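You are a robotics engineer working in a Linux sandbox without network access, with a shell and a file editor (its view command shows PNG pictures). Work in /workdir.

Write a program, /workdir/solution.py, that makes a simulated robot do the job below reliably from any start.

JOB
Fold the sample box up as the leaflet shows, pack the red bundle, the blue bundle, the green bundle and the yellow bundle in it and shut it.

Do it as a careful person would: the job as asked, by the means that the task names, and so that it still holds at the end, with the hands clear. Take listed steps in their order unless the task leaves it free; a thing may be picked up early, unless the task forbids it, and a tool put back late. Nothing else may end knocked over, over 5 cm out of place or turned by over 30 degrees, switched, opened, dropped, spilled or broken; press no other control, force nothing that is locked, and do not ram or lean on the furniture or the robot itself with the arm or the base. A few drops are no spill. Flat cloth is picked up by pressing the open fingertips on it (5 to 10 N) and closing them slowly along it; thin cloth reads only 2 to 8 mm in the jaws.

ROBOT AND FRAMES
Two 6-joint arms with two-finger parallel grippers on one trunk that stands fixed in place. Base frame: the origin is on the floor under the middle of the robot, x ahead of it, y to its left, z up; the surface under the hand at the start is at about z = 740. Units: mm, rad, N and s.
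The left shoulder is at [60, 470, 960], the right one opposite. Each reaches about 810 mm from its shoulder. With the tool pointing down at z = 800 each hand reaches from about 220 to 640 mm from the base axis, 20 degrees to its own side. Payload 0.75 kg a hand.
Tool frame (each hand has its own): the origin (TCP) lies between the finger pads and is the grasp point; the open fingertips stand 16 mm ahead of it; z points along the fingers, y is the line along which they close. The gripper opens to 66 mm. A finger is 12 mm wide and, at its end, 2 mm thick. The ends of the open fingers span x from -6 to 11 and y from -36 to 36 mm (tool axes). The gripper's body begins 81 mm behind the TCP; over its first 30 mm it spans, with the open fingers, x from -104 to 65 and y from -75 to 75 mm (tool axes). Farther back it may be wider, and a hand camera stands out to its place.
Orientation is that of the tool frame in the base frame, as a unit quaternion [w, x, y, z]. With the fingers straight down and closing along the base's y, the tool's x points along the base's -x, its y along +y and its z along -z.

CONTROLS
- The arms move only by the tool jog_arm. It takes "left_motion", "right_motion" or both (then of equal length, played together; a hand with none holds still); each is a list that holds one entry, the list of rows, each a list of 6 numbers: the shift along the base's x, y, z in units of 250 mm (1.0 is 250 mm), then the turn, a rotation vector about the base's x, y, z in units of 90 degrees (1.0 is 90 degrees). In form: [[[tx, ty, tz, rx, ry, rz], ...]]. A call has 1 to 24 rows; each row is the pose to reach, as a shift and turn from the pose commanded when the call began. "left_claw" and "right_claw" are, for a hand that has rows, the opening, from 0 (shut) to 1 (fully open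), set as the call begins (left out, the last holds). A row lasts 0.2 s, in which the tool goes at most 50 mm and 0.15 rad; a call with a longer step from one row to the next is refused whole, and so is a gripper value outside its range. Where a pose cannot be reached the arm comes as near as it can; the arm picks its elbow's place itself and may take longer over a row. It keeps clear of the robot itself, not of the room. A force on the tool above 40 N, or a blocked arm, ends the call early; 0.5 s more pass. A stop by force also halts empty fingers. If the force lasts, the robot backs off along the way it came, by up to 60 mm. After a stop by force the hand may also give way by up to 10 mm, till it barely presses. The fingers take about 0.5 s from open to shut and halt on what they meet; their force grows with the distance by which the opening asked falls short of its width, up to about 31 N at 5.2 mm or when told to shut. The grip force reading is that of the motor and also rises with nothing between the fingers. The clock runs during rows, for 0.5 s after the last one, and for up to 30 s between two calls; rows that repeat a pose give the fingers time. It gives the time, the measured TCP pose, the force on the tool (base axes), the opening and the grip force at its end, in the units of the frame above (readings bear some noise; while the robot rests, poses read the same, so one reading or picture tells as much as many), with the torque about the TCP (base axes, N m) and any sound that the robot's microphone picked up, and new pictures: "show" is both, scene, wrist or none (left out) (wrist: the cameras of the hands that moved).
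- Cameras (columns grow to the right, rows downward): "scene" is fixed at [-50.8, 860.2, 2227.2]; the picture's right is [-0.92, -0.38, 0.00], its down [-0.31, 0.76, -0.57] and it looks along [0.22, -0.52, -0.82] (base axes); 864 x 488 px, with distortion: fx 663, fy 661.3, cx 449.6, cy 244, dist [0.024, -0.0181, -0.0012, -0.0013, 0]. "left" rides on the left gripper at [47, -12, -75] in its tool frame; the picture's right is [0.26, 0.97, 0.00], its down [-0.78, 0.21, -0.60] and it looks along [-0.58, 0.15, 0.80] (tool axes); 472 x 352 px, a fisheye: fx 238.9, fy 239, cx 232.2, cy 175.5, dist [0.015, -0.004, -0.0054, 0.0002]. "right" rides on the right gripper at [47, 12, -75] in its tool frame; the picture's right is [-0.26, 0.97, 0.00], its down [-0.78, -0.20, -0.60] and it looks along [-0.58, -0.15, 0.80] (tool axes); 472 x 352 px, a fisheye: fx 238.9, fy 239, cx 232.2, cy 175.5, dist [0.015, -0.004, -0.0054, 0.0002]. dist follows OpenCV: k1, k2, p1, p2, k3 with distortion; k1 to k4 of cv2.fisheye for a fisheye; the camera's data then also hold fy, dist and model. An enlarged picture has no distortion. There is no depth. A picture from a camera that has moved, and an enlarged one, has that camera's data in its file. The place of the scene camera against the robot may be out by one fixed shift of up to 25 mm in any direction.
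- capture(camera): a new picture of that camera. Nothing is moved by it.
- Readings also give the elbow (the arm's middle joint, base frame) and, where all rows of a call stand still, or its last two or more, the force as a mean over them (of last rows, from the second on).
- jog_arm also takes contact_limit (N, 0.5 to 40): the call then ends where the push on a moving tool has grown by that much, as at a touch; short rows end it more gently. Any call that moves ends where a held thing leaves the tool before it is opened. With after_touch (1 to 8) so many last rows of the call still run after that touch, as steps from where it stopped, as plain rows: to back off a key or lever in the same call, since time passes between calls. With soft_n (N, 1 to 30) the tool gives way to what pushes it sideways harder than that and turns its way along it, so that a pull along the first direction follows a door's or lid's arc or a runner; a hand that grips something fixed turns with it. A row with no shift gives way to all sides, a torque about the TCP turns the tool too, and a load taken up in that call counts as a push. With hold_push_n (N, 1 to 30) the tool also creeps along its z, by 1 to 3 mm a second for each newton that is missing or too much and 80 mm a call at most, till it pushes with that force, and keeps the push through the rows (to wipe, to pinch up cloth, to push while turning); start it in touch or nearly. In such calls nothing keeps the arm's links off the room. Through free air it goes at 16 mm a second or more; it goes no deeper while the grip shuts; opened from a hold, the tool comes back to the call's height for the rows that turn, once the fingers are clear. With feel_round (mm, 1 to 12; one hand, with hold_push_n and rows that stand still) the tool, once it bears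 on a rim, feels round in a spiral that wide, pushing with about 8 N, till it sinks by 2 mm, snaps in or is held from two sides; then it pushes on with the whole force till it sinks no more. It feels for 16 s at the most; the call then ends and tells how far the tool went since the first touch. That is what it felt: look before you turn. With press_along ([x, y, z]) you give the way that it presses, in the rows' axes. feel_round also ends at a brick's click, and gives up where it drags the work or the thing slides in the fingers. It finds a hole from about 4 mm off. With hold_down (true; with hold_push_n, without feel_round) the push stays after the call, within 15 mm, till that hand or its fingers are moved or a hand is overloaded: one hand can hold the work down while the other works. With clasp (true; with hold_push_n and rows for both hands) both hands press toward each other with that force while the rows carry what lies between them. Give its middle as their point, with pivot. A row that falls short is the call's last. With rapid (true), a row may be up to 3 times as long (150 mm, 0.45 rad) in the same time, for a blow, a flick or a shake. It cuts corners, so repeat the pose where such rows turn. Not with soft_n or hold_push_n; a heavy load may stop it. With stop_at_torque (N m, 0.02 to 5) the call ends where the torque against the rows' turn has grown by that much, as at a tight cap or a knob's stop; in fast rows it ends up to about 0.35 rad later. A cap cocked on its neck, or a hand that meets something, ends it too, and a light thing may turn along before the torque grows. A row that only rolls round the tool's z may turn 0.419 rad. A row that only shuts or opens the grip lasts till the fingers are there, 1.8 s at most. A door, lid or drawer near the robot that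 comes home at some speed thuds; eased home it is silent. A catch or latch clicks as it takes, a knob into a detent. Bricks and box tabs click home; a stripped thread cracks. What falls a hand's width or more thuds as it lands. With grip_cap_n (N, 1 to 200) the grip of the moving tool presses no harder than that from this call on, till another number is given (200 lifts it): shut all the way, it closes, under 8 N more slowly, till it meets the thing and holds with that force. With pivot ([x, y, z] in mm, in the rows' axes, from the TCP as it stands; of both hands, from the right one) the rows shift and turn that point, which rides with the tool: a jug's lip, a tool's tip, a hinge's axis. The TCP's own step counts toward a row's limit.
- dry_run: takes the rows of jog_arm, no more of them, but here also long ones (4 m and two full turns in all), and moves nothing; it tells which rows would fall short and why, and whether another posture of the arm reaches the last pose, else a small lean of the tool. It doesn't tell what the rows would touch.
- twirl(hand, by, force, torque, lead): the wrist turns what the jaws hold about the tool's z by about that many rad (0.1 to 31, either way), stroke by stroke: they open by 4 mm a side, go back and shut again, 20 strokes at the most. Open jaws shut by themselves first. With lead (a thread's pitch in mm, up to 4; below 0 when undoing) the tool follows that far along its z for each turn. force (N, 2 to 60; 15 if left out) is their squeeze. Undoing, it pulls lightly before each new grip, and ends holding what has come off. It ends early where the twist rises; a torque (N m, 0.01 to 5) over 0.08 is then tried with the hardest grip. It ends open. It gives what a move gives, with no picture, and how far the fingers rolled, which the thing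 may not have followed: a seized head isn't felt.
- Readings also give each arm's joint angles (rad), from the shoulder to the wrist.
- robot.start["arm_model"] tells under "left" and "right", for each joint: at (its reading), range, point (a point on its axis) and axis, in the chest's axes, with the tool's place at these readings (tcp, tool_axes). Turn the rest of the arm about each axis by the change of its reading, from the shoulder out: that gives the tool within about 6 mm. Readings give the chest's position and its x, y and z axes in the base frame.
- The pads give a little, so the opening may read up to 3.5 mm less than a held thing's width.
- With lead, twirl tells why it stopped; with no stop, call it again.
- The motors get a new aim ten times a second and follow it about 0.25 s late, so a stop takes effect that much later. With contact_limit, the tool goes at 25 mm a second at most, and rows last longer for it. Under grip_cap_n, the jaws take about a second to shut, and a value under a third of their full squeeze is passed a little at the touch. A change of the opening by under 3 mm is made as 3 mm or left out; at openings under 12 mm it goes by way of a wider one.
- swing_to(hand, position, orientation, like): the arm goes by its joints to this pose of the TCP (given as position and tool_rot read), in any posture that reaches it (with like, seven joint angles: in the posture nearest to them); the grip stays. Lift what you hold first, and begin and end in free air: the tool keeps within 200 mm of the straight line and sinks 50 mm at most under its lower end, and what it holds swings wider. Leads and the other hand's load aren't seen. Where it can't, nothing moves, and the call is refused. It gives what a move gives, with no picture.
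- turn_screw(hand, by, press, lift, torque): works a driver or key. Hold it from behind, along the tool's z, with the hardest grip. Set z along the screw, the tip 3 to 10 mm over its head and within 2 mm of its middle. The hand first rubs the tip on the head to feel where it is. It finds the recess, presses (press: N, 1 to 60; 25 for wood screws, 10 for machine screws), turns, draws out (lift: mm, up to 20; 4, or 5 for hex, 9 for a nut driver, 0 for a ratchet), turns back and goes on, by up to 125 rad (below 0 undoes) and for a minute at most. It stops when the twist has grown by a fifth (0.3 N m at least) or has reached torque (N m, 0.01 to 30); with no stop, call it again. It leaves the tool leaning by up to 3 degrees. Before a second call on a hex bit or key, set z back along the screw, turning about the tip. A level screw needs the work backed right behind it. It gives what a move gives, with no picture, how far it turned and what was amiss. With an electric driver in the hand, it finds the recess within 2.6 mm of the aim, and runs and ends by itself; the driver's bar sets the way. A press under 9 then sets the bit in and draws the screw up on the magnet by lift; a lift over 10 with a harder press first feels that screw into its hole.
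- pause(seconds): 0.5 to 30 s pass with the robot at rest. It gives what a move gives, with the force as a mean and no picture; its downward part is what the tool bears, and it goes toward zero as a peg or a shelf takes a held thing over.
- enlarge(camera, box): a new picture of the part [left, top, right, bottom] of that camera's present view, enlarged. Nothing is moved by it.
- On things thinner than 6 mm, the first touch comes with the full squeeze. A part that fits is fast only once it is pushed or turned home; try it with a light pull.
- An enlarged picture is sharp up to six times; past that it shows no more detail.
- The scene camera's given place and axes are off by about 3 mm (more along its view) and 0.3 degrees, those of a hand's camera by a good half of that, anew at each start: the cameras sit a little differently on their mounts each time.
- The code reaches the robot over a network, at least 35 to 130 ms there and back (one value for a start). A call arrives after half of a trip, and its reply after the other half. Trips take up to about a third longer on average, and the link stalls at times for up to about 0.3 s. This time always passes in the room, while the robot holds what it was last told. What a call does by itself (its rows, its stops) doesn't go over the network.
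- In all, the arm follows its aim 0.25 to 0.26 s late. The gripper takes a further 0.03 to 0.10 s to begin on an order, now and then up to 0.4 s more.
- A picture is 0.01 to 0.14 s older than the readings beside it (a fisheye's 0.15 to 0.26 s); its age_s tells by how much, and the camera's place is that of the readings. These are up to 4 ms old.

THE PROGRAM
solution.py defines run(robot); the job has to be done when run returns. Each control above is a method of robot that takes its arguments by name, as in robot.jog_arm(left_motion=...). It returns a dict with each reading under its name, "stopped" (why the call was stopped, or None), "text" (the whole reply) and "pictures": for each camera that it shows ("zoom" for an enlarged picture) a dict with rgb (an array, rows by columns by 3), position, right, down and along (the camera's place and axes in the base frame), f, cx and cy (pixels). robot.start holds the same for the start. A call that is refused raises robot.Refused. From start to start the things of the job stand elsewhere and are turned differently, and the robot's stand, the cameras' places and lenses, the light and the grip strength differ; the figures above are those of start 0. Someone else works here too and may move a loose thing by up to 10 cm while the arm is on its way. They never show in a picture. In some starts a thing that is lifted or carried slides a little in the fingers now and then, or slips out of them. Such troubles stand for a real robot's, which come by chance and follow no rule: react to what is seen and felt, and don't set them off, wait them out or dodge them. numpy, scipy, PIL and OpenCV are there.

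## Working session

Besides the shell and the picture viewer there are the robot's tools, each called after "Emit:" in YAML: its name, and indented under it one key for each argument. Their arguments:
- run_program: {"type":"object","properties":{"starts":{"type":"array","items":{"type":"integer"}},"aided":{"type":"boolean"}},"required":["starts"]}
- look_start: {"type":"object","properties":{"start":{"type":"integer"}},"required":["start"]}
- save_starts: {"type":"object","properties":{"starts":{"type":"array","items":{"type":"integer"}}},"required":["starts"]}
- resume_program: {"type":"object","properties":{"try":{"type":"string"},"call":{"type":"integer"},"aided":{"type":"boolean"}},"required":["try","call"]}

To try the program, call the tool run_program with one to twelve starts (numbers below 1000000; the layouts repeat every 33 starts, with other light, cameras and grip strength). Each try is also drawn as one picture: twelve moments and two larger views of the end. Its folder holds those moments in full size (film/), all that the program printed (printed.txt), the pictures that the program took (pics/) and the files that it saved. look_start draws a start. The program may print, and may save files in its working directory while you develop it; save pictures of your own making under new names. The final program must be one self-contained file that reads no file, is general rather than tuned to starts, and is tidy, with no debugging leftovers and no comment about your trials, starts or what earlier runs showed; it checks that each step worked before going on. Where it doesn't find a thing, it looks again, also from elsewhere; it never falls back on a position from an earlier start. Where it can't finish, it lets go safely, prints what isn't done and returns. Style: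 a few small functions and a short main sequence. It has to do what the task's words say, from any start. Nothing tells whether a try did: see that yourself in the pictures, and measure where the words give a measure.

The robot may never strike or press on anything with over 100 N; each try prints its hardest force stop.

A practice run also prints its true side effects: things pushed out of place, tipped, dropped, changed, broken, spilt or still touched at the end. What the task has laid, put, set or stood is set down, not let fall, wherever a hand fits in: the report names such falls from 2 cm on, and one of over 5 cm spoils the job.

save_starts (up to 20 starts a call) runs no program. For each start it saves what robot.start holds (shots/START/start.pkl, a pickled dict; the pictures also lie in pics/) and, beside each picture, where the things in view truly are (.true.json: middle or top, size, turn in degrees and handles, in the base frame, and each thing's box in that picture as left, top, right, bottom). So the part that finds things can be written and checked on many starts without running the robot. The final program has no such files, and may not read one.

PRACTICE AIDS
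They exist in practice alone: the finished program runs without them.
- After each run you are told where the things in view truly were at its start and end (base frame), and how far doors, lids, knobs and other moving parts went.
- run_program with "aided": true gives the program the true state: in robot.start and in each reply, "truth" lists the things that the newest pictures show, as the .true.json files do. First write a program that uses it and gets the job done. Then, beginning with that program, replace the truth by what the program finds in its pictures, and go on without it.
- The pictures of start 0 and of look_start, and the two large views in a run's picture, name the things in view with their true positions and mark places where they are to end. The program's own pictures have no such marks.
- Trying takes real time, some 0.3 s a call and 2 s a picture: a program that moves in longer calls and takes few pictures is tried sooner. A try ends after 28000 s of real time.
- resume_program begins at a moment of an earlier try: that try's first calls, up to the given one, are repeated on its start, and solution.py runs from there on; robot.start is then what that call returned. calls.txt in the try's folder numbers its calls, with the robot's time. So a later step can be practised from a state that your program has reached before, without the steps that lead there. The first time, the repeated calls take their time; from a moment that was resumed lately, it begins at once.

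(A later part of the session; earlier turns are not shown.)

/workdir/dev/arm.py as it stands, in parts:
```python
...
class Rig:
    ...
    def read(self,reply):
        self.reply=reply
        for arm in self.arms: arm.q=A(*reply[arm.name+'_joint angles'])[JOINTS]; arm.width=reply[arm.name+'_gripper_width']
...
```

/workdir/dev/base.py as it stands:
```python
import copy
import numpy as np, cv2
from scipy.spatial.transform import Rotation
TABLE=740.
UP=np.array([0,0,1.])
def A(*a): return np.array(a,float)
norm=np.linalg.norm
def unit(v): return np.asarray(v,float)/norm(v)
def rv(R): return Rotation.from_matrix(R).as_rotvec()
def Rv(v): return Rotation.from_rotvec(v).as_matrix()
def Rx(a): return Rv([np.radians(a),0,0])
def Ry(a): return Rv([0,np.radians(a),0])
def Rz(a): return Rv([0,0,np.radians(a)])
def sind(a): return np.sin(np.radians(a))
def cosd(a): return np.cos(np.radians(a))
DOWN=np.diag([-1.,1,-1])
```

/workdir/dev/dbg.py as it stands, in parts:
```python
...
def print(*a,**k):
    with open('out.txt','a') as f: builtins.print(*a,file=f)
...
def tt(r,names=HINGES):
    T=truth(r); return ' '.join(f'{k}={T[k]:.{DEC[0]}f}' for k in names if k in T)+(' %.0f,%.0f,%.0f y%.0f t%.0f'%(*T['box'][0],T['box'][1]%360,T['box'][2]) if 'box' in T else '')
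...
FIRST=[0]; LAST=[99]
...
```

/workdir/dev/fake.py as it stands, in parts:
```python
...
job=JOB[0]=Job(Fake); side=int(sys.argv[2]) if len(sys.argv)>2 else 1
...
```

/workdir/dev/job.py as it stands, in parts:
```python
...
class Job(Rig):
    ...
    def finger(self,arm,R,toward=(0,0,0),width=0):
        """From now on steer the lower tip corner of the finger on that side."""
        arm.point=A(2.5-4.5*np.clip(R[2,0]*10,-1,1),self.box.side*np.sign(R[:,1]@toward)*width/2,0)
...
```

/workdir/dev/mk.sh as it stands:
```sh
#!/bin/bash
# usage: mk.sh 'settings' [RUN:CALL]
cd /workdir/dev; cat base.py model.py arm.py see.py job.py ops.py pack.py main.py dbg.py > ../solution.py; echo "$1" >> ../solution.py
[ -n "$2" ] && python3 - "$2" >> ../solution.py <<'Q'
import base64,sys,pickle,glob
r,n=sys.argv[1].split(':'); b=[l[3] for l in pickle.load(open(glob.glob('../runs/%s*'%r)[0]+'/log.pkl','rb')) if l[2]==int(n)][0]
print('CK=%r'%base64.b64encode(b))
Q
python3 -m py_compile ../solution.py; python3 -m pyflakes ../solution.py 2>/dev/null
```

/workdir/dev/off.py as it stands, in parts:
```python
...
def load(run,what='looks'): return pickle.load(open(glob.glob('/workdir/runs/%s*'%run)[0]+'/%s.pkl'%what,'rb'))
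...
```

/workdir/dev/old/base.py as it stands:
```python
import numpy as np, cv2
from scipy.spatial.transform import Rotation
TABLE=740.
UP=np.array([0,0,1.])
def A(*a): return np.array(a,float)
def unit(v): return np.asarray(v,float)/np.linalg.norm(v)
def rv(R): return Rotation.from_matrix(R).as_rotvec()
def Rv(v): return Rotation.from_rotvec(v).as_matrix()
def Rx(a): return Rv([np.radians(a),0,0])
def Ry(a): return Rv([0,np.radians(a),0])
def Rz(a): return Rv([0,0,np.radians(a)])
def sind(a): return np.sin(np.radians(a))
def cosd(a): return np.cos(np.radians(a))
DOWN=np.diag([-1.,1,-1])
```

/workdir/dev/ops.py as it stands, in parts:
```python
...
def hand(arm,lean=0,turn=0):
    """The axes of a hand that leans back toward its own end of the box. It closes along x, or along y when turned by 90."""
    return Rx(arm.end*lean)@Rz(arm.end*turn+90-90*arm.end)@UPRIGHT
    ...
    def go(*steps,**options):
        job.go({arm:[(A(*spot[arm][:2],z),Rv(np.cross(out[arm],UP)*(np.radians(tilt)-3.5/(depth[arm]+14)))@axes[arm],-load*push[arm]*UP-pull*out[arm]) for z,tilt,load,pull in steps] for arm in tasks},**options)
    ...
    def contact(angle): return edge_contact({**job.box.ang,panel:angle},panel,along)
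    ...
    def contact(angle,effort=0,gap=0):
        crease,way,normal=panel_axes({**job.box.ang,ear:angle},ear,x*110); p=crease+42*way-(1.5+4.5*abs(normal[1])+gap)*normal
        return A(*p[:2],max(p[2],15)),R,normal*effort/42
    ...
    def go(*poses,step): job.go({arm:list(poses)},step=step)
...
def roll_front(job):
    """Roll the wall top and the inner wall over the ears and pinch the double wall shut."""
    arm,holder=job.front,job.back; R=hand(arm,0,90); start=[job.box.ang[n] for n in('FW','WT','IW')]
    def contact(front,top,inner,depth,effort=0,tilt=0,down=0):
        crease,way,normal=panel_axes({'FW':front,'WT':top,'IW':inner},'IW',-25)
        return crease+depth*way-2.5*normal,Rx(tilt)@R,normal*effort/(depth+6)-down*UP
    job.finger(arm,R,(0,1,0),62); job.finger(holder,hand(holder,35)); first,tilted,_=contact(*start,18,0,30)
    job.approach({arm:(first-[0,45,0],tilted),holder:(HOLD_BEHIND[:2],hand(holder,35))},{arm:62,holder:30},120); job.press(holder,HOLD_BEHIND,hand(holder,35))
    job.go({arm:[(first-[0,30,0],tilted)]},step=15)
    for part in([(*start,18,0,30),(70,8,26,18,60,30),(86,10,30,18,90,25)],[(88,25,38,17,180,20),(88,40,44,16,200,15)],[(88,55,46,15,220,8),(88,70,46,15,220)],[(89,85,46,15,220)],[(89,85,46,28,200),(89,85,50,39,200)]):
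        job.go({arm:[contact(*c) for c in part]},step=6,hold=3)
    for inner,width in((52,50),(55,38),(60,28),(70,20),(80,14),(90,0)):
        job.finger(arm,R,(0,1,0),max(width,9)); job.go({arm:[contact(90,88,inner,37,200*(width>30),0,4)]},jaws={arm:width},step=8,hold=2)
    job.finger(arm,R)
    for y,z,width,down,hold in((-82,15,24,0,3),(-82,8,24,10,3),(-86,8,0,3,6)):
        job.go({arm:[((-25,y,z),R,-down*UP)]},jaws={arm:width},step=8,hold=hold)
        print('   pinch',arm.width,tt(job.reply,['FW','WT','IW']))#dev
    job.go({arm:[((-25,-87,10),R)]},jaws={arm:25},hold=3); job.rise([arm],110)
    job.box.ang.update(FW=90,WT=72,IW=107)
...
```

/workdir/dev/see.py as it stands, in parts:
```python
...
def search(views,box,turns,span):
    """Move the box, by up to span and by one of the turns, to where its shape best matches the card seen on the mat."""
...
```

```bash
cd /workdir/dev; cat > g1.py <<'E'
import sys,glob,pickle,re
for d in sorted(glob.glob('/workdir/runs/06[56]*')):
    L=pickle.load(open(d+'/log.pkl','rb'))
    out=open(d+'/out.txt').read(); m=re.search(r'(\d+) rolling the front wall over 0',out)
    if not m: continue
    n0=int(m.group(1)); print(d[-11:],n0)
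    for name,r,n,_,s,T in L:
        if n0+9<=n<=n0+18:
            h={'l':'left','r':'right'}[s[0]]
            print('  ',n,s,'g%.0f'%r[h+'_grasp_force'],' '.join('%s=%.0f'%(k,T[k]) for k in('FW','WT','IW') if k in T))
E
python3 g1.py | awk 'NR<=1000' | grep -A10 -E "start(38|41|43|55)" | cut -c1-120
```

```text
065_start41 246
   255 l -27.6,-63.3,20.1 e -2.7,-7.5,-5.8 F 8,-6,4 w62   g0 FW=88 WT=94 IW=50
   256 l -26.4,-68.5,14.5 e -1.5,-9.5,-9.5 F 6,-5,6 w50   g1 FW=89 WT=97 IW=58
   257 l -25.7,-71.1,12.9 e -0.7,-10.7,-9.8 F 7,-6,6 w38   g1 FW=89 WT=96 IW=63
   258 l -24.3,-67.9,15.3 e 0.7,-4.9,-5.4 F 9,-10,4 w28   g2 FW=89 WT=96 IW=56
   259 l -24.7,-73.3,15.4 e 0.2,-4.8,-2.0 F -2,2,13 w22   g14 FW=90 WT=96 IW=62
   260 l -24.2,-77.8,14.7 e 0.8,-3.2,-0.4 F -2,3,11 w21   g25 FW=89 WT=93 IW=68
   261 l -23.9,-81.4,14.7 e 1.1,-0.4,0.8 F -6,7,4 w19   g25 FW=89 WT=87 IW=77
   262 l -24.8,-82.9,15.2 e 0.2,-0.9,0.2 F 8,-8,6 w24   g3 FW=89 WT=89 IW=67
   263 l -24.8,-82.8,1.1 e 0.2,-0.8,-6.9 F 4,-4,9 w25   g5 FW=89 WT=94 IW=67
   264 l -24.8,-90.0,1.4 e 0.2,-4.0,-6.6 F -5,4,-5 w8   g24 FW=90 WT=71 IW=109
065_start43 269
   278 l -27.6,-63.3,20.4 e -2.6,-7.5,-5.5 F 10,-7,5 w62   g1 FW=88 WT=96 IW=48
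   279 l -25.3,-69.1,13.9 e -0.3,-10.1,-10.1 F 6,-4,5 w50   g1 FW=89 WT=97 IW=59
   280 l -23.9,-71.7,11.7 e 1.0,-11.2,-11.0 F 9,-6,5 w39   g1 FW=89 WT=97 IW=62
   281 l -22.2,-68.2,14.2 e 2.7,-5.2,-6.5 F 11,-10,5 w28   g3 FW=89 WT=96 IW=56
   282 l -23.1,-74.8,13.4 e 1.8,-6.3,-3.9 F -4,3,12 w23   g14 FW=89 WT=96 IW=63
   283 l -23.4,-79.0,14.0 e 1.6,-4.5,-1.1 F -2,1,10 w18   g25 FW=90 WT=80 IW=86
   284 l -23.4,-86.1,14.0 e 1.6,-5.2,0.2 F -2,1,5 w8   g29 FW=90 WT=70 IW=110
   285 l -24.8,-83.4,13.5 e 0.1,-1.4,-1.5 F 11,-10,3 w24   g0 FW=90 WT=70 IW=108
   286 l -23.4,-84.1,2.4 e 1.6,-2.1,-5.6 F -1,-0,15 w24   g0 FW=90 WT=70 IW=108
   287 l -24.5,-89.4,2.5 e 0.5,-3.4,-5.5 F -11,9,-4 w8   g32 FW=90 WT=70 IW=110
--
066_start38 266
   275 l -26.2,-63.0,21.4 e -1.2,-7.2,-4.5 F 9,-6,5 w62   g1 FW=88 WT=96 IW=44
   276 l -24.6,-68.8,14.9 e 0.4,-9.8,-9.1 F 5,-3,6 w51   g1 FW=89 WT=97 IW=54
   277 l -23.8,-71.8,12.6 e 1.2,-11.4,-10.1 F 6,-7,6 w38   g1 FW=89 WT=97 IW=62
   278 l -22.9,-68.4,15.0 e 2.1,-5.4,-5.7 F 5,-5,4 w28   g3 FW=89 WT=96 IW=55
   279 l -24.0,-74.4,14.5 e 1.0,-5.9,-2.9 F 3,-5,10 w22   g8 FW=89 WT=96 IW=63
   280 l -23.7,-77.7,14.3 e 1.3,-3.1,-0.8 F -6,5,8 w22   g18 FW=89 WT=95 IW=65
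   281 l -24.3,-80.9,14.3 e 0.7,0.0,0.5 F -7,9,1 w21   g18 FW=89 WT=92 IW=69
   282 l -23.2,-83.8,14.9 e 1.8,-1.8,-0.1 F 11,-12,4 w24   g4 FW=89 WT=96 IW=63
   283 l -23.6,-82.4,6.6 e 1.4,-0.4,-1.4 F 5,-5,16 w26   g8 FW=90 WT=96 IW=62
   284 l -24.3,-86.5,7.9 e 0.7,-0.5,-0.1 F -3,2,-1 w18   g16 FW=89 WT=80 IW=87
066_start43 251
   260 l -27.1,-64.0,21.8 e -2.2,-8.2,-4.1 F 9,-7,5 w62   g0 FW=88 WT=96 IW=47
   261 l -25.5,-69.7,14.9 e -0.5,-10.7,-9.1 F 3,-3,6 w50   g1 FW=89 WT=97 IW=58
   262 l -23.6,-71.2,12.5 e 1.4,-10.8,-10.2 F 9,-5,5 w38   g1 FW=89 WT=97 IW=63
   263 l -21.6,-68.5,14.4 e 3.4,-5.5,-6.3 F 8,-9,4 w28   g2 FW=89 WT=96 IW=57
   264 l -22.7,-74.7,13.4 e 2.3,-6.2,-3.9 F -4,2,12 w22   g17 FW=89 WT=96 IW=64
   265 l -22.4,-78.7,13.5 e 2.5,-4.1,-1.6 F -4,3,10 w19   g27 FW=89 WT=83 IW=82
   266 l -22.5,-85.8,13.3 e 2.4,-4.8,-0.6 F 2,-1,4 w9   g17 FW=90 WT=70 IW=110
   267 l -24.2,-83.3,14.3 e 0.8,-1.3,-0.7 F 10,-10,2 w24   g0 FW=90 WT=70 IW=109
   268 l -22.0,-84.6,1.7 e 3.0,-2.6,-6.3 F 6,-7,13 w24   g0 FW=90 WT=70 IW=108
   269 l -23.8,-88.6,2.8 e 1.2,-2.6,-5.2 F -9,9,-5 w8   g34 FW=90 WT=70 IW=110
--
066_start55 253
   262 l -27.4,-63.3,21.2 e -2.4,-7.4,-4.7 F 9,-6,6 w62   g0 FW=88 WT=97 IW=48
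   263 l -26.6,-68.4,15.6 e -1.6,-9.3,-8.4 F 5,-3,6 w50   g1 FW=89 WT=97 IW=58
   264 l -24.4,-70.2,12.9 e 0.6,-9.7,-9.8 F 8,-5,5 w38   g1 FW=89 WT=97 IW=62
   265 l -22.7,-66.7,15.1 e 2.3,-3.7,-5.6 F 10,-10,5 w28   g2 FW=89 WT=97 IW=55
   266 l -24.1,-73.4,14.9 e 0.9,-4.9,-2.5 F -2,1,14 w22   g10 FW=89 WT=96 IW=63
   267 l -23.7,-77.6,14.7 e 1.3,-3.0,-0.3 F -5,3,11 w20   g24 FW=89 WT=90 IW=71
   268 l -23.7,-80.4,15.0 e 1.3,0.5,1.2 F -4,6,4 w19   g25 FW=89 WT=86 IW=78
   269 l -24.0,-82.5,14.3 e 1.0,-0.5,-0.7 F 12,-11,5 w24   g2 FW=88 WT=89 IW=68
   270 l -25.2,-81.5,2.4 e -0.2,0.5,-5.6 F 1,-2,12 w25   g4 FW=89 WT=93 IW=68
   271 l -25.3,-89.9,2.5 e -0.3,-3.9,-5.5 F -4,3,-4 w8   g29 FW=90 WT=71 IW=109
```

```bash
cd /workdir/dev; cat > /tmp/exp.py <<'E'
FIRST[0]=5
def EXP(job):
    arm=job.front; R=hand(arm,0,90); job.finger(arm,R)
    for y,z,width,down,hold in((-79,15,30,0,2),(-79,6,30,10,3),(-86,5,0,3,6),(-88,5,0,3,10),(-88,5,0,3,10)):
        job.go({arm:[((-25,y,z),R,-down*UP)]},jaws={arm:width},step=8,hold=hold)
        print('   pinch',LOG[-1][4],job.reply[arm.name+'_grasp_force'],tt(job.reply,['FW','WT','IW']))
E
./mk.sh "$(cat /tmp/exp.py)" 066_start38:278
```

```text
(no output)
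```

Emit:
resume_program:
  try: "066_start38"
  call: 278
  aided: true

```text
start 38: the program ran to its end; ended at 600 s after 5 calls; force stops 0; side effects: postbox is still touched; postbox front is still touched; postbox inner is still touched; picture: runs/067_start38/film.png
truly, at the start (base frame, mm): sample box middle [472.0, 75.0, 741.0], turned 154.0 degrees; bundle middle [608.0, 455.0, 752.0], turned -143.0 degrees; sample box inside top [471.0, 73.0, 743.0], turned 154.0 degrees; bundle middle [386.0, 312.0, 752.0], turned -112.0 degrees; bundle middle [445.0, -370.0, 752.0], turned 116.0 degrees; bundle middle [650.0, -360.0, 752.0], turned 77.0 degrees; sample box right side middle [363.0, 128.0, 741.0], turned to 0.0 degrees (shut 90.0, open 0.0); sample box right front ear middle [415.0, 234.0, 741.0], turned to -0.0 degrees (shut 90.0, open 0.0); sample box lid middle [371.0, -129.0, 741.0], turned to 0.0 degrees (shut 90.0, open 0.0); sample box right lid wing middle [270.0, -83.0, 741.0], turned to 0.0 degrees (shut 90.0, open 0.0); sample box lid flap middle [324.0, -224.0, 741.0], turned to 0.0 degrees (shut 90.0, open 0.0); sample box back wall middle [420.0, -29.0, 741.0], turned to -0.0 degrees (shut 90.0, open 0.0); sample box front wall middle [523.0, 179.0, 741.0], turned to -0.0 degrees (shut 90.0, open 0.0); sample box right back ear middle [312.0, 25.0, 741.0], turned to 0.0 degrees (shut 90.0, open 0.0); sample box wall top middle [535.0, 204.0, 741.0], turned to -0.0 degrees (shut 90.0, open 0.0); sample box left lid wing middle [469.0, -181.0, 741.0], turned to 0.0 degrees (shut 90.0, open 0.0)
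truly, at the end (base frame, mm): sample box middle [405.0, 52.0, 741.0], turned 180.0 degrees; bundle middle [608.0, 455.0, 752.0], turned -143.0 degrees; sample box inside top [405.0, 50.0, 743.0], turned 180.0 degrees; bundle middle [328.0, 325.0, 752.0], turned 0.0 degrees; bundle middle [488.0, -425.0, 752.0], turned 180.0 degrees; bundle middle [650.0, -360.0, 752.0], turned 77.0 degrees; sample box front wall middle [406.0, 144.0, 766.0], turned to 89.9 degrees (shut 90.0, open 0.0); sample box inner wall middle [406.0, 137.0, 769.0], turned to 108.8 degrees (shut 90.0, open 0.0); sample box wall top middle [406.0, 140.0, 792.0], turned to 71.3 degrees (shut 90.0, open 0.0); sample box left front ear middle [473.0, 140.0, 766.0], turned to 89.6 degrees (shut 90.0, open 0.0); sample box right side middle [309.0, 53.0, 766.0], turned to 90.0 degrees (shut 90.0, open 0.0); sample box right back ear middle [336.0, -34.0, 766.0], turned to 93.5 degrees (shut 90.0, open 0.0); sample box right front ear middle [338.0, 141.0, 766.0], turned to 89.6 degrees (shut 90.0, open 0.0); sample box back wall middle [405.0, -64.0, 741.0], turned to 0.0 degrees (shut 90.0, open 0.0); sample box left side middle [502.0, 52.0, 766.0], turned to 90.0 degrees (shut 90.0, open 0.0); sample box left back ear middle [474.0, -37.0, 766.0], turned to 88.3 degrees (shut 90.0, open 0.0)
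truly, parts that move: sample box right side turns from 90 (shut) to 0 (open) degrees: 0 at the start, 0 to 155.1 on the way, 90 at the end; sample box right front ear turns from 90 (shut) to 0 (open) degrees: -0 at the start, -59.9 to 152.9 on the way, 89.6 at the end; sample box lid turns from 90 (shut) to 0 (open) degrees: 0 at the start, 0 to 0 on the way, -0 at the end; sample box right lid wing turns from 90 (shut) to 0 (open) degrees: 0 at the start, 0 to 44.3 on the way, 20.4 at the end; sample box lid flap turns from 90 (shut) to 0 (open) degrees: 0 at the start, 0 to 40.7 on the way, 19.9 at the end; sample box back wall turns from 90 (shut) to 0 (open) degrees: -0 at the start, -0 to -0 on the way, 0 at the end; sample box front wall turns from 90 (shut) to 0 (open) degrees: -0 at the start, -0.1 to 90.5 on the way, 89.9 at the end; sample box right back ear turns from 90 (shut) to 0 (open) degrees: 0 at the start, -59.8 to 163.7 on the way, 93.5 at the end
```

```bash
cd /workdir; cat runs/067_start38/out.txt
```

```text
   pinch l -23.7,-80.3,14.1 e 1.2,-1.2,-0.9 F -3,3,5 w31   2.1 FW=90 WT=97 IW=52 405,52,741 y180 t0
   pinch l -21.2,-82.6,1.7 e 3.8,-3.6,-4.3 F -1,-0,15 w30   0.2 FW=90 WT=97 IW=59 405,52,741 y180 t0
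   pinch l -21.7,-89.7,2.1 e 3.3,-3.7,-2.9 F -6,5,0 w14   20.9 FW=89 WT=71 IW=102 405,52,741 y180 t0
   pinch l -21.5,-92.1,2.1 e 3.5,-4.1,-2.9 F -7,8,-2 w8   20.6 FW=90 WT=71 IW=109 405,52,741 y180 t0
   pinch l -21.2,-92.3,1.6 e 3.8,-4.3,-3.4 F -6,6,-0 w8   21.2 FW=90 WT=71 IW=109 405,52,741 y180 t0
wall 11 calls 283 t 600
```

```bash
cd /workdir/dev; cat sub.py; python3 - <<'E'
s=open('ops.py').read()
a=s.index("    for inner,width in((52,50),(55,38),(60,28),(70,20)"); b=s.index("    job.go({arm:[((-25,-87,10),R)]},jaws={arm:25},hold=3)")
s=s[:a]+'''    for inner,width in((52,50),(55,38),(60,30)):
        job.finger(arm,R,(0,1,0),width); job.go({arm:[contact(90,88,inner,37,200*(width>30),0,4)]},jaws={arm:width},step=8,hold=2)
    job.finger(arm,R); job.go({arm:[((-25,-79,15),R),((-25,-79,6),R,-10*UP)]},step=8,hold=3)
    for y in(-86,-88,-90,-92):
        job.go({arm:[((-25,y,5),R,-3*UP)]},jaws={arm:0},step=8,hold=12)
        print('   pinch',arm.width,job.reply[arm.name+'_grasp_force'],tt(job.reply,['FW','WT','IW']))#dev
        if arm.width<11: break
'''+s[b:]
open('ops.py','w').write(s)
E
sed -n '/^def roll_front/,/^def lock_front/p' ops.py; ./mk.sh ''; python3 fake.py 22 1 | tail -3; tail -3 /tmp/out.txt
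```

```text
def sub(f,a,b,n=1):
    s=open(f).read(); assert s.count(a)>=1,(f,a); open(f,'w').write(s.replace(a,b) if n==0 else s.replace(a,b,n))
def block(f,a,b,new):
    s=open(f).read(); i=s.index(a); j=s.index(b,i+1) if b else len(s); open(f,'w').write(s[:i]+new+s[j:])
def roll_front(job):
    """Roll the wall top and the inner wall over the ears and pinch the double wall shut."""
    arm,holder=job.front,job.back; R=hand(arm,0,90); start=[job.box.ang[n] for n in('FW','WT','IW')]
    def contact(front,top,inner,depth,effort=0,tilt=0,down=0):
        crease,way,normal=panel_axes({'FW':front,'WT':top,'IW':inner},'IW',-25)
        return crease+depth*way-2.5*normal,Rx(tilt)@R,normal*effort/(depth+6)-down*UP
    job.finger(arm,R,(0,1,0),62); job.finger(holder,hand(holder,35)); first,tilted,_=contact(*start,18,0,30)
    job.approach({arm:(first-[0,45,0],tilted),holder:(HOLD_BEHIND[:2],hand(holder,35))},{arm:62,holder:30},120); job.press(holder,HOLD_BEHIND,hand(holder,35))
    job.go({arm:[(first-[0,30,0],tilted)]},step=15)
    for part in([(*start,18,0,30),(70,8,26,18,60,30),(86,10,30,18,90,25)],[(88,25,38,17,180,20),(88,40,44,16,200,15)],[(88,55,46,15,220,8),(88,70,46,15,220)],[(89,85,46,15,220)],[(89,85,46,28,200),(89,85,50,39,200)]):
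        job.go({arm:[contact(*c) for c in part]},step=6,hold=3)
    for inner,width in((52,50),(55,38),(60,30)):
        job.finger(arm,R,(0,1,0),width); job.go({arm:[contact(90,88,inner,37,200*(width>30),0,4)]},jaws={arm:width},step=8,hold=2)
    job.finger(arm,R); job.go({arm:[((-25,-79,15),R),((-25,-79,6),R,-10*UP)]},step=8,hold=3)
    for y in(-86,-88,-90,-92):
        job.go({arm:[((-25,y,5),R,-3*UP)]},jaws={arm:0},step=8,hold=12)
        print('   pinch',arm.width,job.reply[arm.name+'_grasp_force'],tt(job.reply,['FW','WT','IW']))#dev
        if arm.width<11: break
    job.go({arm:[((-25,-87,10),R)]},jaws={arm:25},hold=3); job.rise([arm],110)
    job.box.ang.update(FW=90,WT=72,IW=107)
def lock_front(job,squeeze):
raise_back ok
408 shutting the lid 0
0 unreachable
```

Emit:
run_program:
  starts: [34,36,39,40,42,44,45,46,47,50,51,71]
  aided: true

```text
start 34: the program ran to its end; ended at 1000 s after 450 calls; force stops 1, the hardest at 44 N; side effects: none; picture: runs/068_start34/film.png
truly, at the start (base frame, mm): sample box middle [432.0, 69.0, 741.0], turned 175.0 degrees; bundle middle [462.0, 425.0, 752.0], turned -51.0 degrees; sample box inside top [432.0, 67.0, 743.0], turned 175.0 degrees; bundle middle [547.0, 391.0, 752.0], turned 100.0 degrees; bundle middle [467.0, -445.0, 752.0], turned -61.0 degrees; bundle middle [535.0, -349.0, 752.0], turned 156.0 degrees; sample box right front ear middle [321.0, 196.0, 741.0], turned to -0.0 degrees (shut 90.0, open 0.0); sample box front wall middle [441.0, 185.0, 741.0], turned to -0.0 degrees (shut 90.0, open 0.0); sample box wall top middle [444.0, 212.0, 741.0], turned to -0.0 degrees (shut 90.0, open 0.0); sample box right lid wing middle [302.0, -152.0, 741.0], turned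 to 0.0 degrees (shut 90.0, open 0.0); sample box inner wall middle [446.0, 240.0, 741.0], turned to 0.0 degrees (shut 90.0, open 0.0); sample box right back ear middle [302.0, -37.0, 741.0], turned to 0.0 degrees (shut 90.0, open 0.0); sample box lid middle [413.0, -158.0, 741.0], turned to 0.0 degrees (shut 90.0, open 0.0); sample box right side middle [311.0, 79.0, 741.0], turned to 0.0 degrees (shut 90.0, open 0.0); sample box back wall middle [422.0, -47.0, 741.0], turned to -0.0 degrees (shut 90.0, open 0.0); sample box lid flap middle [404.0, -264.0, 741.0], turned to 0.0 degrees (shut 90.0, open 0.0)
truly, at the end (base frame, mm): sample box wall top middle [389.0, 104.0, 791.0], turned to 89.4 degrees (shut 90.0, open 0.0); sample box lid flap middle [389.0, 95.0, 770.0], turned to 87.4 degrees (shut 90.0, open 0.0); sample box front wall middle [389.0, 107.0, 766.0], turned to 89.4 degrees (shut 90.0, open 0.0); sample box inner wall middle [389.0, 100.0, 766.0], turned to 89.8 degrees (shut 90.0, open 0.0); sample box back wall middle [390.0, -77.0, 766.0], turned to 87.7 degrees (shut 90.0, open 0.0); sample box lid middle [390.0, 8.0, 790.0], turned to 92.3 degrees (shut 90.0, open 0.0); sample box right lid wing middle [297.0, 11.0, 771.0], turned to 89.3 degrees (shut 90.0, open 0.0); sample box right side middle [293.0, 14.0, 766.0], turned to 90.0 degrees (shut 90.0, open 0.0); sample box left side middle [486.0, 16.0, 766.0], turned to 90.0 degrees (shut 90.0, open 0.0); leaflet middle [748.0, 12.0, 873.0], turned -104.0 degrees
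truly, parts that move: sample box right front ear turns from 90 (shut) to 0 (open) degrees: -0 at the start, -56.1 to 152.7 on the way, 89.6 at the end; sample box front wall turns from 90 (shut) to 0 (open) degrees: -0 at the start, -0.1 to 90.5 on the way, 89.4 at the end; sample box wall top turns from 90 (shut) to 0 (open) degrees: -0 at the start, -0.1 to 97.6 on the way, 89.4 at the end; sample box right lid wing turns from 90 (shut) to 0 (open) degrees: 0 at the start, 0 to 155.8 on the way, 89.3 at the end; sample box inner wall turns from 90 (shut) to 0 (open) degrees: 0 at the start, 0 to 109.2 on the way, 89.8 at the end; sample box right back ear turns from 90 (shut) to 0 (open) degrees: 0 at the start, -56 to 166 on the way, 92.4 at the end; sample box lid turns from 90 (shut) to 0 (open) degrees: 0 at the start, -0.8 to 92.3 on the way, 92.3 at the end; sample box right side turns from 90 (shut) to 0 (open) degrees: 0 at the start, 0 to 154 on the way, 90 at the end

start 36: the program ran to its end; ended at 1090 s after 506 calls; force stops 1, the hardest at 44 N; side effects: none; picture: runs/068_start36/film.png
truly, at the start (base frame, mm): sample box middle [429.0, 21.0, 741.0], turned 152.0 degrees; bundle middle [671.0, 269.0, 752.0], turned 128.0 degrees; sample box inside top [428.0, 20.0, 743.0], turned 152.0 degrees; bundle middle [373.0, 360.0, 752.0], turned -175.0 degrees; bundle middle [454.0, -415.0, 752.0], turned -143.0 degrees; bundle middle [526.0, -295.0, 752.0], turned -34.0 degrees; sample box lid middle [324.0, -180.0, 741.0], turned to 0.0 degrees (shut 90.0, open 0.0); sample box left lid wing middle [421.0, -235.0, 741.0], turned to 0.0 degrees (shut 90.0, open 0.0); sample box back wall middle [375.0, -82.0, 741.0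], turned to -0.0 degrees (shut 90.0, open 0.0); sample box right side middle [322.0, 77.0, 741.0], turned to 0.0 degrees (shut 90.0, open 0.0); sample box right front ear middle [376.0, 181.0, 741.0], turned to -0.0 degrees (shut 90.0, open 0.0); sample box left back ear middle [483.0, -138.0, 741.0], turned to 0.0 degrees (shut 90.0, open 0.0); sample box lid flap middle [275.0, -275.0, 741.0], turned to 0.0 degrees (shut 90.0, open 0.0); sample box right lid wing middle [224.0, -132.0, 741.0], turned to 0.0 degrees (shut 90.0, open 0.0); sample box front wall middle [483.0, 124.0, 741.0], turned to -0.0 degrees (shut 90.0, open 0.0); sample box right back ear middle [268.0, -26.0, 741.0], turned to 0.0 degrees (shut 90.0, open 0.0)
truly, at the end (base frame, mm): sample box middle [396.0, 23.0, 741.0], turned 180.0 degrees; sample box wall top middle [396.0, 112.0, 791.0], turned to 89.3 degrees (shut 90.0, open 0.0); sample box lid flap middle [396.0, 104.0, 770.0], turned to 87.0 degrees (shut 90.0, open 0.0); sample box front wall middle [396.0, 115.0, 766.0], turned to 89.4 degrees (shut 90.0, open 0.0); sample box inner wall middle [396.0, 108.0, 767.0], turned to 89.9 degrees (shut 90.0, open 0.0); sample box back wall middle [395.0, -69.0, 766.0], turned to 87.4 degrees (shut 90.0, open 0.0); sample box lid middle [396.0, 16.0, 790.0], turned to 92.6 degrees (shut 90.0, open 0.0); sample box right lid wing middle [304.0, 20.0, 771.0], turned to 89.6 degrees (shut 90.0, open 0.0); sample box right side middle [300.0, 24.0, 766.0], turned to 91.5 degrees (shut 90.0, open 0.0); sample box left side middle [492.0, 23.0, 766.0], turned to 90.0 degrees (shut 90.0, open 0.0); leaflet middle [738.0, -66.0, 873.0], turned -100.0 degrees
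truly, parts that move: sample box lid turns from 90 (shut) to 0 (open) degrees: 0 at the start, -0.8 to 92.6 on the way, 92.6 at the end; sample box left lid wing turns from 90 (shut) to 0 (open) degrees: 0 at the start, 0 to 160.4 on the way, 92.9 at the end; sample box back wall turns from 90 (shut) to 0 (open) degrees: -0 at the start, -0 to 90.5 on the way, 87.4 at the end; sample box right side turns from 90 (shut) to 0 (open) degrees: 0 at the start, 0 to 156.4 on the way, 91.5 at the end; sample box right front ear turns from 90 (shut) to 0 (open) degrees: -0 at the start, -63.8 to 153.3 on the way, 89.6 at the end; sample box left back ear turns from 90 (shut) to 0 (open) degrees: 0 at the start, -75.3 to 158.9 on the way, 89.4 at the end; sample box lid flap turns from 90 (shut) to 0 (open) degrees: 0 at the start, 0 to 108.3 on the way, 87 at the end; sample box right lid wing turns from 90 (shut) to 0 (open) degrees: 0 at the start, 0 to 157.2 on the way, 89.6 at the end

start 39: the program ran to its end; ended at 998 s after 441 calls; force stops 0; side effects: none; picture: runs/068_start39/film.png
truly, at the start (base frame, mm): sample box middle [446.0, 8.0, 741.0], turned 165.0 degrees; bundle middle [496.0, 319.0, 752.0], turned -63.0 degrees; sample box inside top [446.0, 7.0, 743.0], turned 165.0 degrees; bundle middle [306.0, 323.0, 752.0], turned -156.0 degrees; bundle middle [323.0, -456.0, 752.0], turned -79.0 degrees; bundle middle [617.0, -264.0, 752.0], turned -124.0 degrees; sample box lid middle [387.0, -211.0, 741.0], turned to 0.0 degrees (shut 90.0, open 0.0); sample box right lid wing middle [278.0, -185.0, 741.0], turned to 0.0 degrees (shut 90.0, open 0.0); sample box back wall middle [416.0, -104.0, 741.0], turned to -0.0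 degrees (shut 90.0, open 0.0); sample box right front ear middle [360.0, 153.0, 741.0], turned to -0.0 degrees (shut 90.0, open 0.0); sample box lid flap middle [359.0, -314.0, 741.0], turned to 0.0 degrees (shut 90.0, open 0.0); sample box left lid wing middle [493.0, -243.0, 741.0], turned to 0.0 degrees (shut 90.0, open 0.0); sample box right back ear middle [299.0, -72.0, 741.0], turned to 0.0 degrees (shut 90.0, open 0.0); sample box right side middle [329.0, 40.0, 741.0], turned to 0.0 degrees (shut 90.0, open 0.0); sample box left back ear middle [532.0, -135.0, 741.0], turned to 0.0 degrees (shut 90.0, open 0.0); sample box front wall middle [477.0, 120.0, 741.0], turned to -0.0 degrees (shut 90.0, open 0.0)
truly, at the end (base frame, mm): sample box wall top middle [396.0, 110.0, 791.0], turned to 88.7 degrees (shut 90.0, open 0.0); sample box lid flap middle [396.0, 102.0, 770.0], turned to 87.5 degrees (shut 90.0, open 0.0); sample box front wall middle [396.0, 113.0, 766.0], turned to 89.4 degrees (shut 90.0, open 0.0); sample box inner wall middle [396.0, 106.0, 767.0], turned to 90.5 degrees (shut 90.0, open 0.0); sample box back wall middle [398.0, -71.0, 766.0], turned to 87.7 degrees (shut 90.0, open 0.0); sample box lid middle [397.0, 14.0, 791.0], turned to 92.2 degrees (shut 90.0, open 0.0); sample box right side middle [301.0, 20.0, 766.0], turned to 91.5 degrees (shut 90.0, open 0.0); sample box left side middle [493.0, 22.0, 766.0], turned to 90.1 degrees (shut 90.0, open 0.0); leaflet middle [797.0, -198.0, 873.0], turned -86.0 degrees
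truly, parts that move: sample box lid turns from 90 (shut) to 0 (open) degrees: 0 at the start, -0.8 to 92.2 on the way, 92.2 at the end; sample box right lid wing turns from 90 (shut) to 0 (open) degrees: 0 at the start, 0 to 169 on the way, 89.7 at the end; sample box back wall turns from 90 (shut) to 0 (open) degrees: -0 at the start, -0 to 90.6 on the way, 87.7 at the end; sample box right front ear turns from 90 (shut) to 0 (open) degrees: -0 at the start, -69.5 to 155.8 on the way, 89.6 at the end; sample box lid flap turns from 90 (shut) to 0 (open) degrees: 0 at the start, 0 to 118.2 on the way, 87.5 at the end; sample box left lid wing turns from 90 (shut) to 0 (open) degrees: 0 at the start, 0 to 164.5 on the way, 95.1 at the end; sample box right back ear turns from 90 (shut) to 0 (open) degrees: 0 at the start, -69.5 to 164.4 on the way, 93.2 at the end; sample box right side turns from 90 (shut) to 0 (open) degrees: 0 at the start, 0 to 158.1 on the way, 91.5 at the end

start 40: the program ran to its end; ended at 1029 s after 468 calls; force stops 0; side effects: none; picture: runs/068_start40/film.png
truly, at the start (base frame, mm): sample box middle [426.0, 49.0, 741.0], turned -166.0 degrees; bundle middle [327.0, 309.0, 752.0], turned -42.0 degrees; sample box inside top [427.0, 48.0, 743.0], turned -166.0 degrees; bundle middle [494.0, 512.0, 752.0], turned 91.0 degrees; bundle middle [376.0, -359.0, 752.0], turned -88.0 degrees; bundle middle [573.0, -364.0, 752.0], turned 149.0 degrees; sample box wall top middle [391.0, 189.0, 741.0], turned to -0.0 degrees (shut 90.0, open 0.0); sample box front wall middle [398.0, 162.0, 741.0], turned to -0.0 degrees (shut 90.0, open 0.0); sample box inner wall middle [385.0, 216.0, 741.0], turned to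 0.0 degrees (shut 90.0, open 0.0); sample box right front ear middle [280.0, 134.0, 741.0], turned to -0.0 degrees (shut 90.0, open 0.0); sample box left front ear middle [515.0, 193.0, 741.0], turned to -0.0 degrees (shut 90.0, open 0.0); sample box right side middle [309.0, 20.0, 741.0], turned to 0.0 degrees (shut 90.0, open 0.0); sample box left side middle [544.0, 79.0, 741.0], turned to 0.0 degrees (shut 90.0, open 0.0); sample box right back ear middle [337.0, -92.0, 741.0], turned to 0.0 degrees (shut 90.0, open 0.0); sample box back wall middle [455.0, -64.0, 741.0], turned to -0.0 degrees (shut 90.0, open 0.0); sample box right lid wing middle [375.0, -201.0, 741.0], turned to 0.0 degrees (shut 90.0, open 0.0)
truly, at the end (base frame, mm): sample box wall top middle [384.0, 103.0, 791.0], turned to 90.0 degrees (shut 90.0, open 0.0); sample box lid flap middle [384.0, 94.0, 770.0], turned to 87.0 degrees (shut 90.0, open 0.0); sample box front wall middle [384.0, 106.0, 766.0], turned to 89.4 degrees (shut 90.0, open 0.0); sample box inner wall middle [384.0, 99.0, 766.0], turned to 89.1 degrees (shut 90.0, open 0.0); sample box back wall middle [385.0, -79.0, 766.0], turned to 87.4 degrees (shut 90.0, open 0.0); sample box lid middle [385.0, 7.0, 790.0], turned to 92.6 degrees (shut 90.0, open 0.0); sample box right lid wing middle [292.0, 10.0, 771.0], turned to 89.7 degrees (shut 90.0, open 0.0); sample box right side middle [288.0, 14.0, 766.0], turned to 90.5 degrees (shut 90.0, open 0.0); sample box left side middle [481.0, 15.0, 766.0], turned to 90.0 degrees (shut 90.0, open 0.0); leaflet middle [776.0, -43.0, 873.0], turned -86.0 degrees
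truly, parts that move: sample box wall top turns from 90 (shut) to 0 (open) degrees: -0 at the start, -0.3 to 97.5 on the way, 90 at the end; sample box front wall turns from 90 (shut) to 0 (open) degrees: -0 at the start, -0.1 to 90.5 on the way, 89.4 at the end; sample box inner wall turns from 90 (shut) to 0 (open) degrees: 0 at the start, 0 to 110 on the way, 89.1 at the end; sample box right front ear turns from 90 (shut) to 0 (open) degrees: -0 at the start, -66.3 to 152.3 on the way, 89.6 at the end; sample box left front ear turns from 90 (shut) to 0 (open) degrees: -0 at the start, -74.4 to 149.4 on the way, 89.6 at the end; sample box right side turns from 90 (shut) to 0 (open) degrees: 0 at the start, 0 to 157.1 on the way, 90.5 at the end; sample box left side turns from 90 (shut) to 0 (open) degrees: 0 at the start, 0 to 159.6 on the way, 90 at the end; sample box right back ear turns from 90 (shut) to 0 (open) degrees: 0 at the start, -66.3 to 164.2 on the way, 89.6 at the end

start 42: the program ran to its end; ended at 1027 s after 468 calls; force stops 0; side effects: none; picture: runs/068_start42/film.png
truly, at the start (base frame, mm): sample box middle [435.0, -5.0, 741.0], turned -179.0 degrees; bundle middle [577.0, 309.0, 752.0], turned 61.0 degrees; sample box inside top [435.0, -7.0, 743.0], turned -179.0 degrees; bundle middle [459.0, 319.0, 752.0], turned 5.0 degrees; bundle middle [333.0, -398.0, 752.0], turned -120.0 degrees; bundle middle [497.0, -442.0, 752.0], turned -145.0 degrees; sample box right front ear middle [311.0, 110.0, 741.0], turned to -0.0 degrees (shut 90.0, open 0.0); sample box front wall middle [432.0, 111.0, 741.0], turned to -0.0 degrees (shut 90.0, open 0.0); sample box wall top middle [431.0, 139.0, 741.0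], turned to -0.0 degrees (shut 90.0, open 0.0); sample box inner wall middle [431.0, 167.0, 741.0], turned to 0.0 degrees (shut 90.0, open 0.0); sample box right side middle [314.0, -8.0, 741.0], turned to 0.0 degrees (shut 90.0, open 0.0); sample box right back ear middle [317.0, -123.0, 741.0], turned to 0.0 degrees (shut 90.0, open 0.0); sample box right lid wing middle [329.0, -238.0, 741.0], turned to 0.0 degrees (shut 90.0, open 0.0); sample box back wall middle [438.0, -121.0, 741.0], turned to -0.0 degrees (shut 90.0, open 0.0); sample box left front ear middle [553.0, 115.0, 741.0], turned to -0.0 degrees (shut 90.0, open 0.0); sample box lid middle [440.0, -232.0, 741.0], turned to 0.0 degrees (shut 90.0, open 0.0)
truly, at the end (base frame, mm): sample box wall top middle [396.0, 112.0, 791.0], turned to 89.2 degrees (shut 90.0, open 0.0); sample box lid flap middle [396.0, 104.0, 770.0], turned to 87.4 degrees (shut 90.0, open 0.0); sample box front wall middle [396.0, 115.0, 766.0], turned to 89.4 degrees (shut 90.0, open 0.0); sample box inner wall middle [396.0, 108.0, 767.0], turned to 90.0 degrees (shut 90.0, open 0.0); sample box back wall middle [399.0, -69.0, 766.0], turned to 87.7 degrees (shut 90.0, open 0.0); sample box lid middle [397.0, 17.0, 790.0], turned to 92.3 degrees (shut 90.0, open 0.0); sample box right lid wing middle [305.0, 18.0, 771.0], turned to 89.1 degrees (shut 90.0, open 0.0); sample box right side middle [301.0, 22.0, 766.0], turned to 90.8 degrees (shut 90.0, open 0.0); sample box left side middle [494.0, 25.0, 766.0], turned to 90.0 degrees (shut 90.0, open 0.0); leaflet middle [799.0, -29.0, 873.0], turned -89.0 degrees
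truly, parts that move: sample box right front ear turns from 90 (shut) to 0 (open) degrees: -0 at the start, -72.7 to 152 on the way, 89.6 at the end; sample box front wall turns from 90 (shut) to 0 (open) degrees: -0 at the start, -0.1 to 90.5 on the way, 89.4 at the end; sample box wall top turns from 90 (shut) to 0 (open) degrees: -0 at the start, -0 to 97.8 on the way, 89.2 at the end; sample box inner wall turns from 90 (shut) to 0 (open) degrees: 0 at the start, 0 to 110 on the way, 90 at the end; sample box right side turns from 90 (shut) to 0 (open) degrees: 0 at the start, 0 to 159.1 on the way, 90.8 at the end; sample box right back ear turns from 90 (shut) to 0 (open) degrees: 0 at the start, -72.6 to 166.9 on the way, 92.8 at the end; sample box right lid wing turns from 90 (shut) to 0 (open) degrees: 0 at the start, 0 to 166.7 on the way, 89.1 at the end; sample box back wall turns from 90 (shut) to 0 (open) degrees: -0 at the start, -0 to 90.6 on the way, 87.7 at the end

start 44: the program ran to its end; ended at 187 s after 88 calls; force stops 1, the hardest at 40 N; side effects: none; picture: runs/068_start44/film.png
truly, at the start (base frame, mm): sample box middle [404.0, 6.0, 741.0], turned 158.0 degrees; bundle middle [324.0, 365.0, 752.0], turned 112.0 degrees; sample box inside top [403.0, 5.0, 743.0], turned 158.0 degrees; bundle middle [581.0, 294.0, 752.0], turned 105.0 degrees; bundle middle [396.0, -512.0, 752.0], turned -48.0 degrees; bundle middle [589.0, -443.0, 752.0], turned -176.0 degrees; sample box right front ear middle [336.0, 161.0, 741.0], turned to -0.0 degrees (shut 90.0, open 0.0); sample box front wall middle [448.0, 114.0, 741.0], turned to -0.0 degrees (shut 90.0, open 0.0); sample box wall top middle [458.0,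 140.0, 741.0], turned to -0.0 degrees (shut 90.0, open 0.0); sample box inner wall middle [469.0, 165.0, 741.0], turned to 0.0 degrees (shut 90.0, open 0.0); sample box back wall middle [360.0, -101.0, 741.0], turned to -0.0 degrees (shut 90.0, open 0.0); sample box right side middle [292.0, 52.0, 741.0], turned to 0.0 degrees (shut 90.0, open 0.0); sample box lid middle [318.0, -204.0, 741.0], turned to 0.0 degrees (shut 90.0, open 0.0); sample box left lid wing middle [420.0, -249.0, 741.0], turned to 0.0 degrees (shut 90.0, open 0.0); sample box left back ear middle [472.0, -146.0, 741.0], turned to 0.0 degrees (shut 90.0, open 0.0); sample box left front ear middle [560.0, 70.0, 741.0], turned to -0.0 degrees (shut 90.0, open 0.0)
truly, at the end (base frame, mm): sample box middle [382.0, 50.0, 742.0], turned 179.0 degrees; bundle middle [324.0, 365.0, 752.0], turned 112.0 degrees; sample box inside top [382.0, 49.0, 743.0], turned 179.0 degrees; bundle middle [581.0, 294.0, 752.0], turned 105.0 degrees; bundle middle [396.0, -512.0, 752.0], turned -48.0 degrees; bundle middle [589.0, -443.0, 752.0], turned -176.0 degrees; sample box left lid wing middle [488.0, -183.0, 742.0], turned to 2.3 degrees (shut 90.0, open 0.0); sample box front wall middle [385.0, 167.0, 742.0], turned to 0.0 degrees (shut 90.0, open 0.0); sample box wall top middle [385.0, 194.0, 742.0], turned to -0.0 degrees (shut 90.0, open 0.0); sample box left back ear middle [500.0, -68.0, 745.0], turned to 0.0 degrees (shut 90.0, open 0.0); sample box lid middle [377.0, -177.0, 741.0], turned to 0.0 degrees (shut 90.0, open 0.0); sample box right front ear middle [264.0, 170.0, 742.0], turned to 0.0 degrees (shut 90.0, open 0.0); sample box inner wall middle [386.0, 222.0, 742.0], turned to -0.0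 degrees (shut 90.0, open 0.0); sample box right side middle [261.0, 53.0, 742.0], turned to 0.0 degrees (shut 90.0, open 0.0); sample box back wall middle [380.0, -66.0, 742.0], turned to -0.0 degrees (shut 90.0, open 0.0); sample box left front ear middle [505.0, 165.0, 745.0], turned to 0.0 degrees (shut 90.0, open 0.0)
truly, parts that move: sample box right front ear turns from 90 (shut) to 0 (open) degrees: -0 at the start, -0 to -0 on the way, 0 at the end; sample box front wall turns from 90 (shut) to 0 (open) degrees: -0 at the start, -0 to -0 on the way, 0 at the end; sample box wall top turns from 90 (shut) to 0 (open) degrees: -0 at the start, -0 to -0 on the way, -0 at the end; sample box inner wall turns from 90 (shut) to 0 (open) degrees: 0 at the start, 0 to 0 on the way, -0 at the end; sample box back wall turns from 90 (shut) to 0 (open) degrees: -0 at the start, -0 to -0 on the way, -0 at the end; sample box right side turns from 90 (shut) to 0 (open) degrees: 0 at the start, 0 to 0 on the way, 0 at the end; sample box lid turns from 90 (shut) to 0 (open) degrees: 0 at the start, 0 to 0 on the way, 0 at the end; sample box left lid wing turns from 90 (shut) to 0 (open) degrees: 0 at the start, 0 to 8.5 on the way, 2.3 at the end

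start 45: the program ran to its end; ended at 1067 s after 477 calls; force stops 1, the hardest at 48 N; side effects: none; picture: runs/068_start45/film.png
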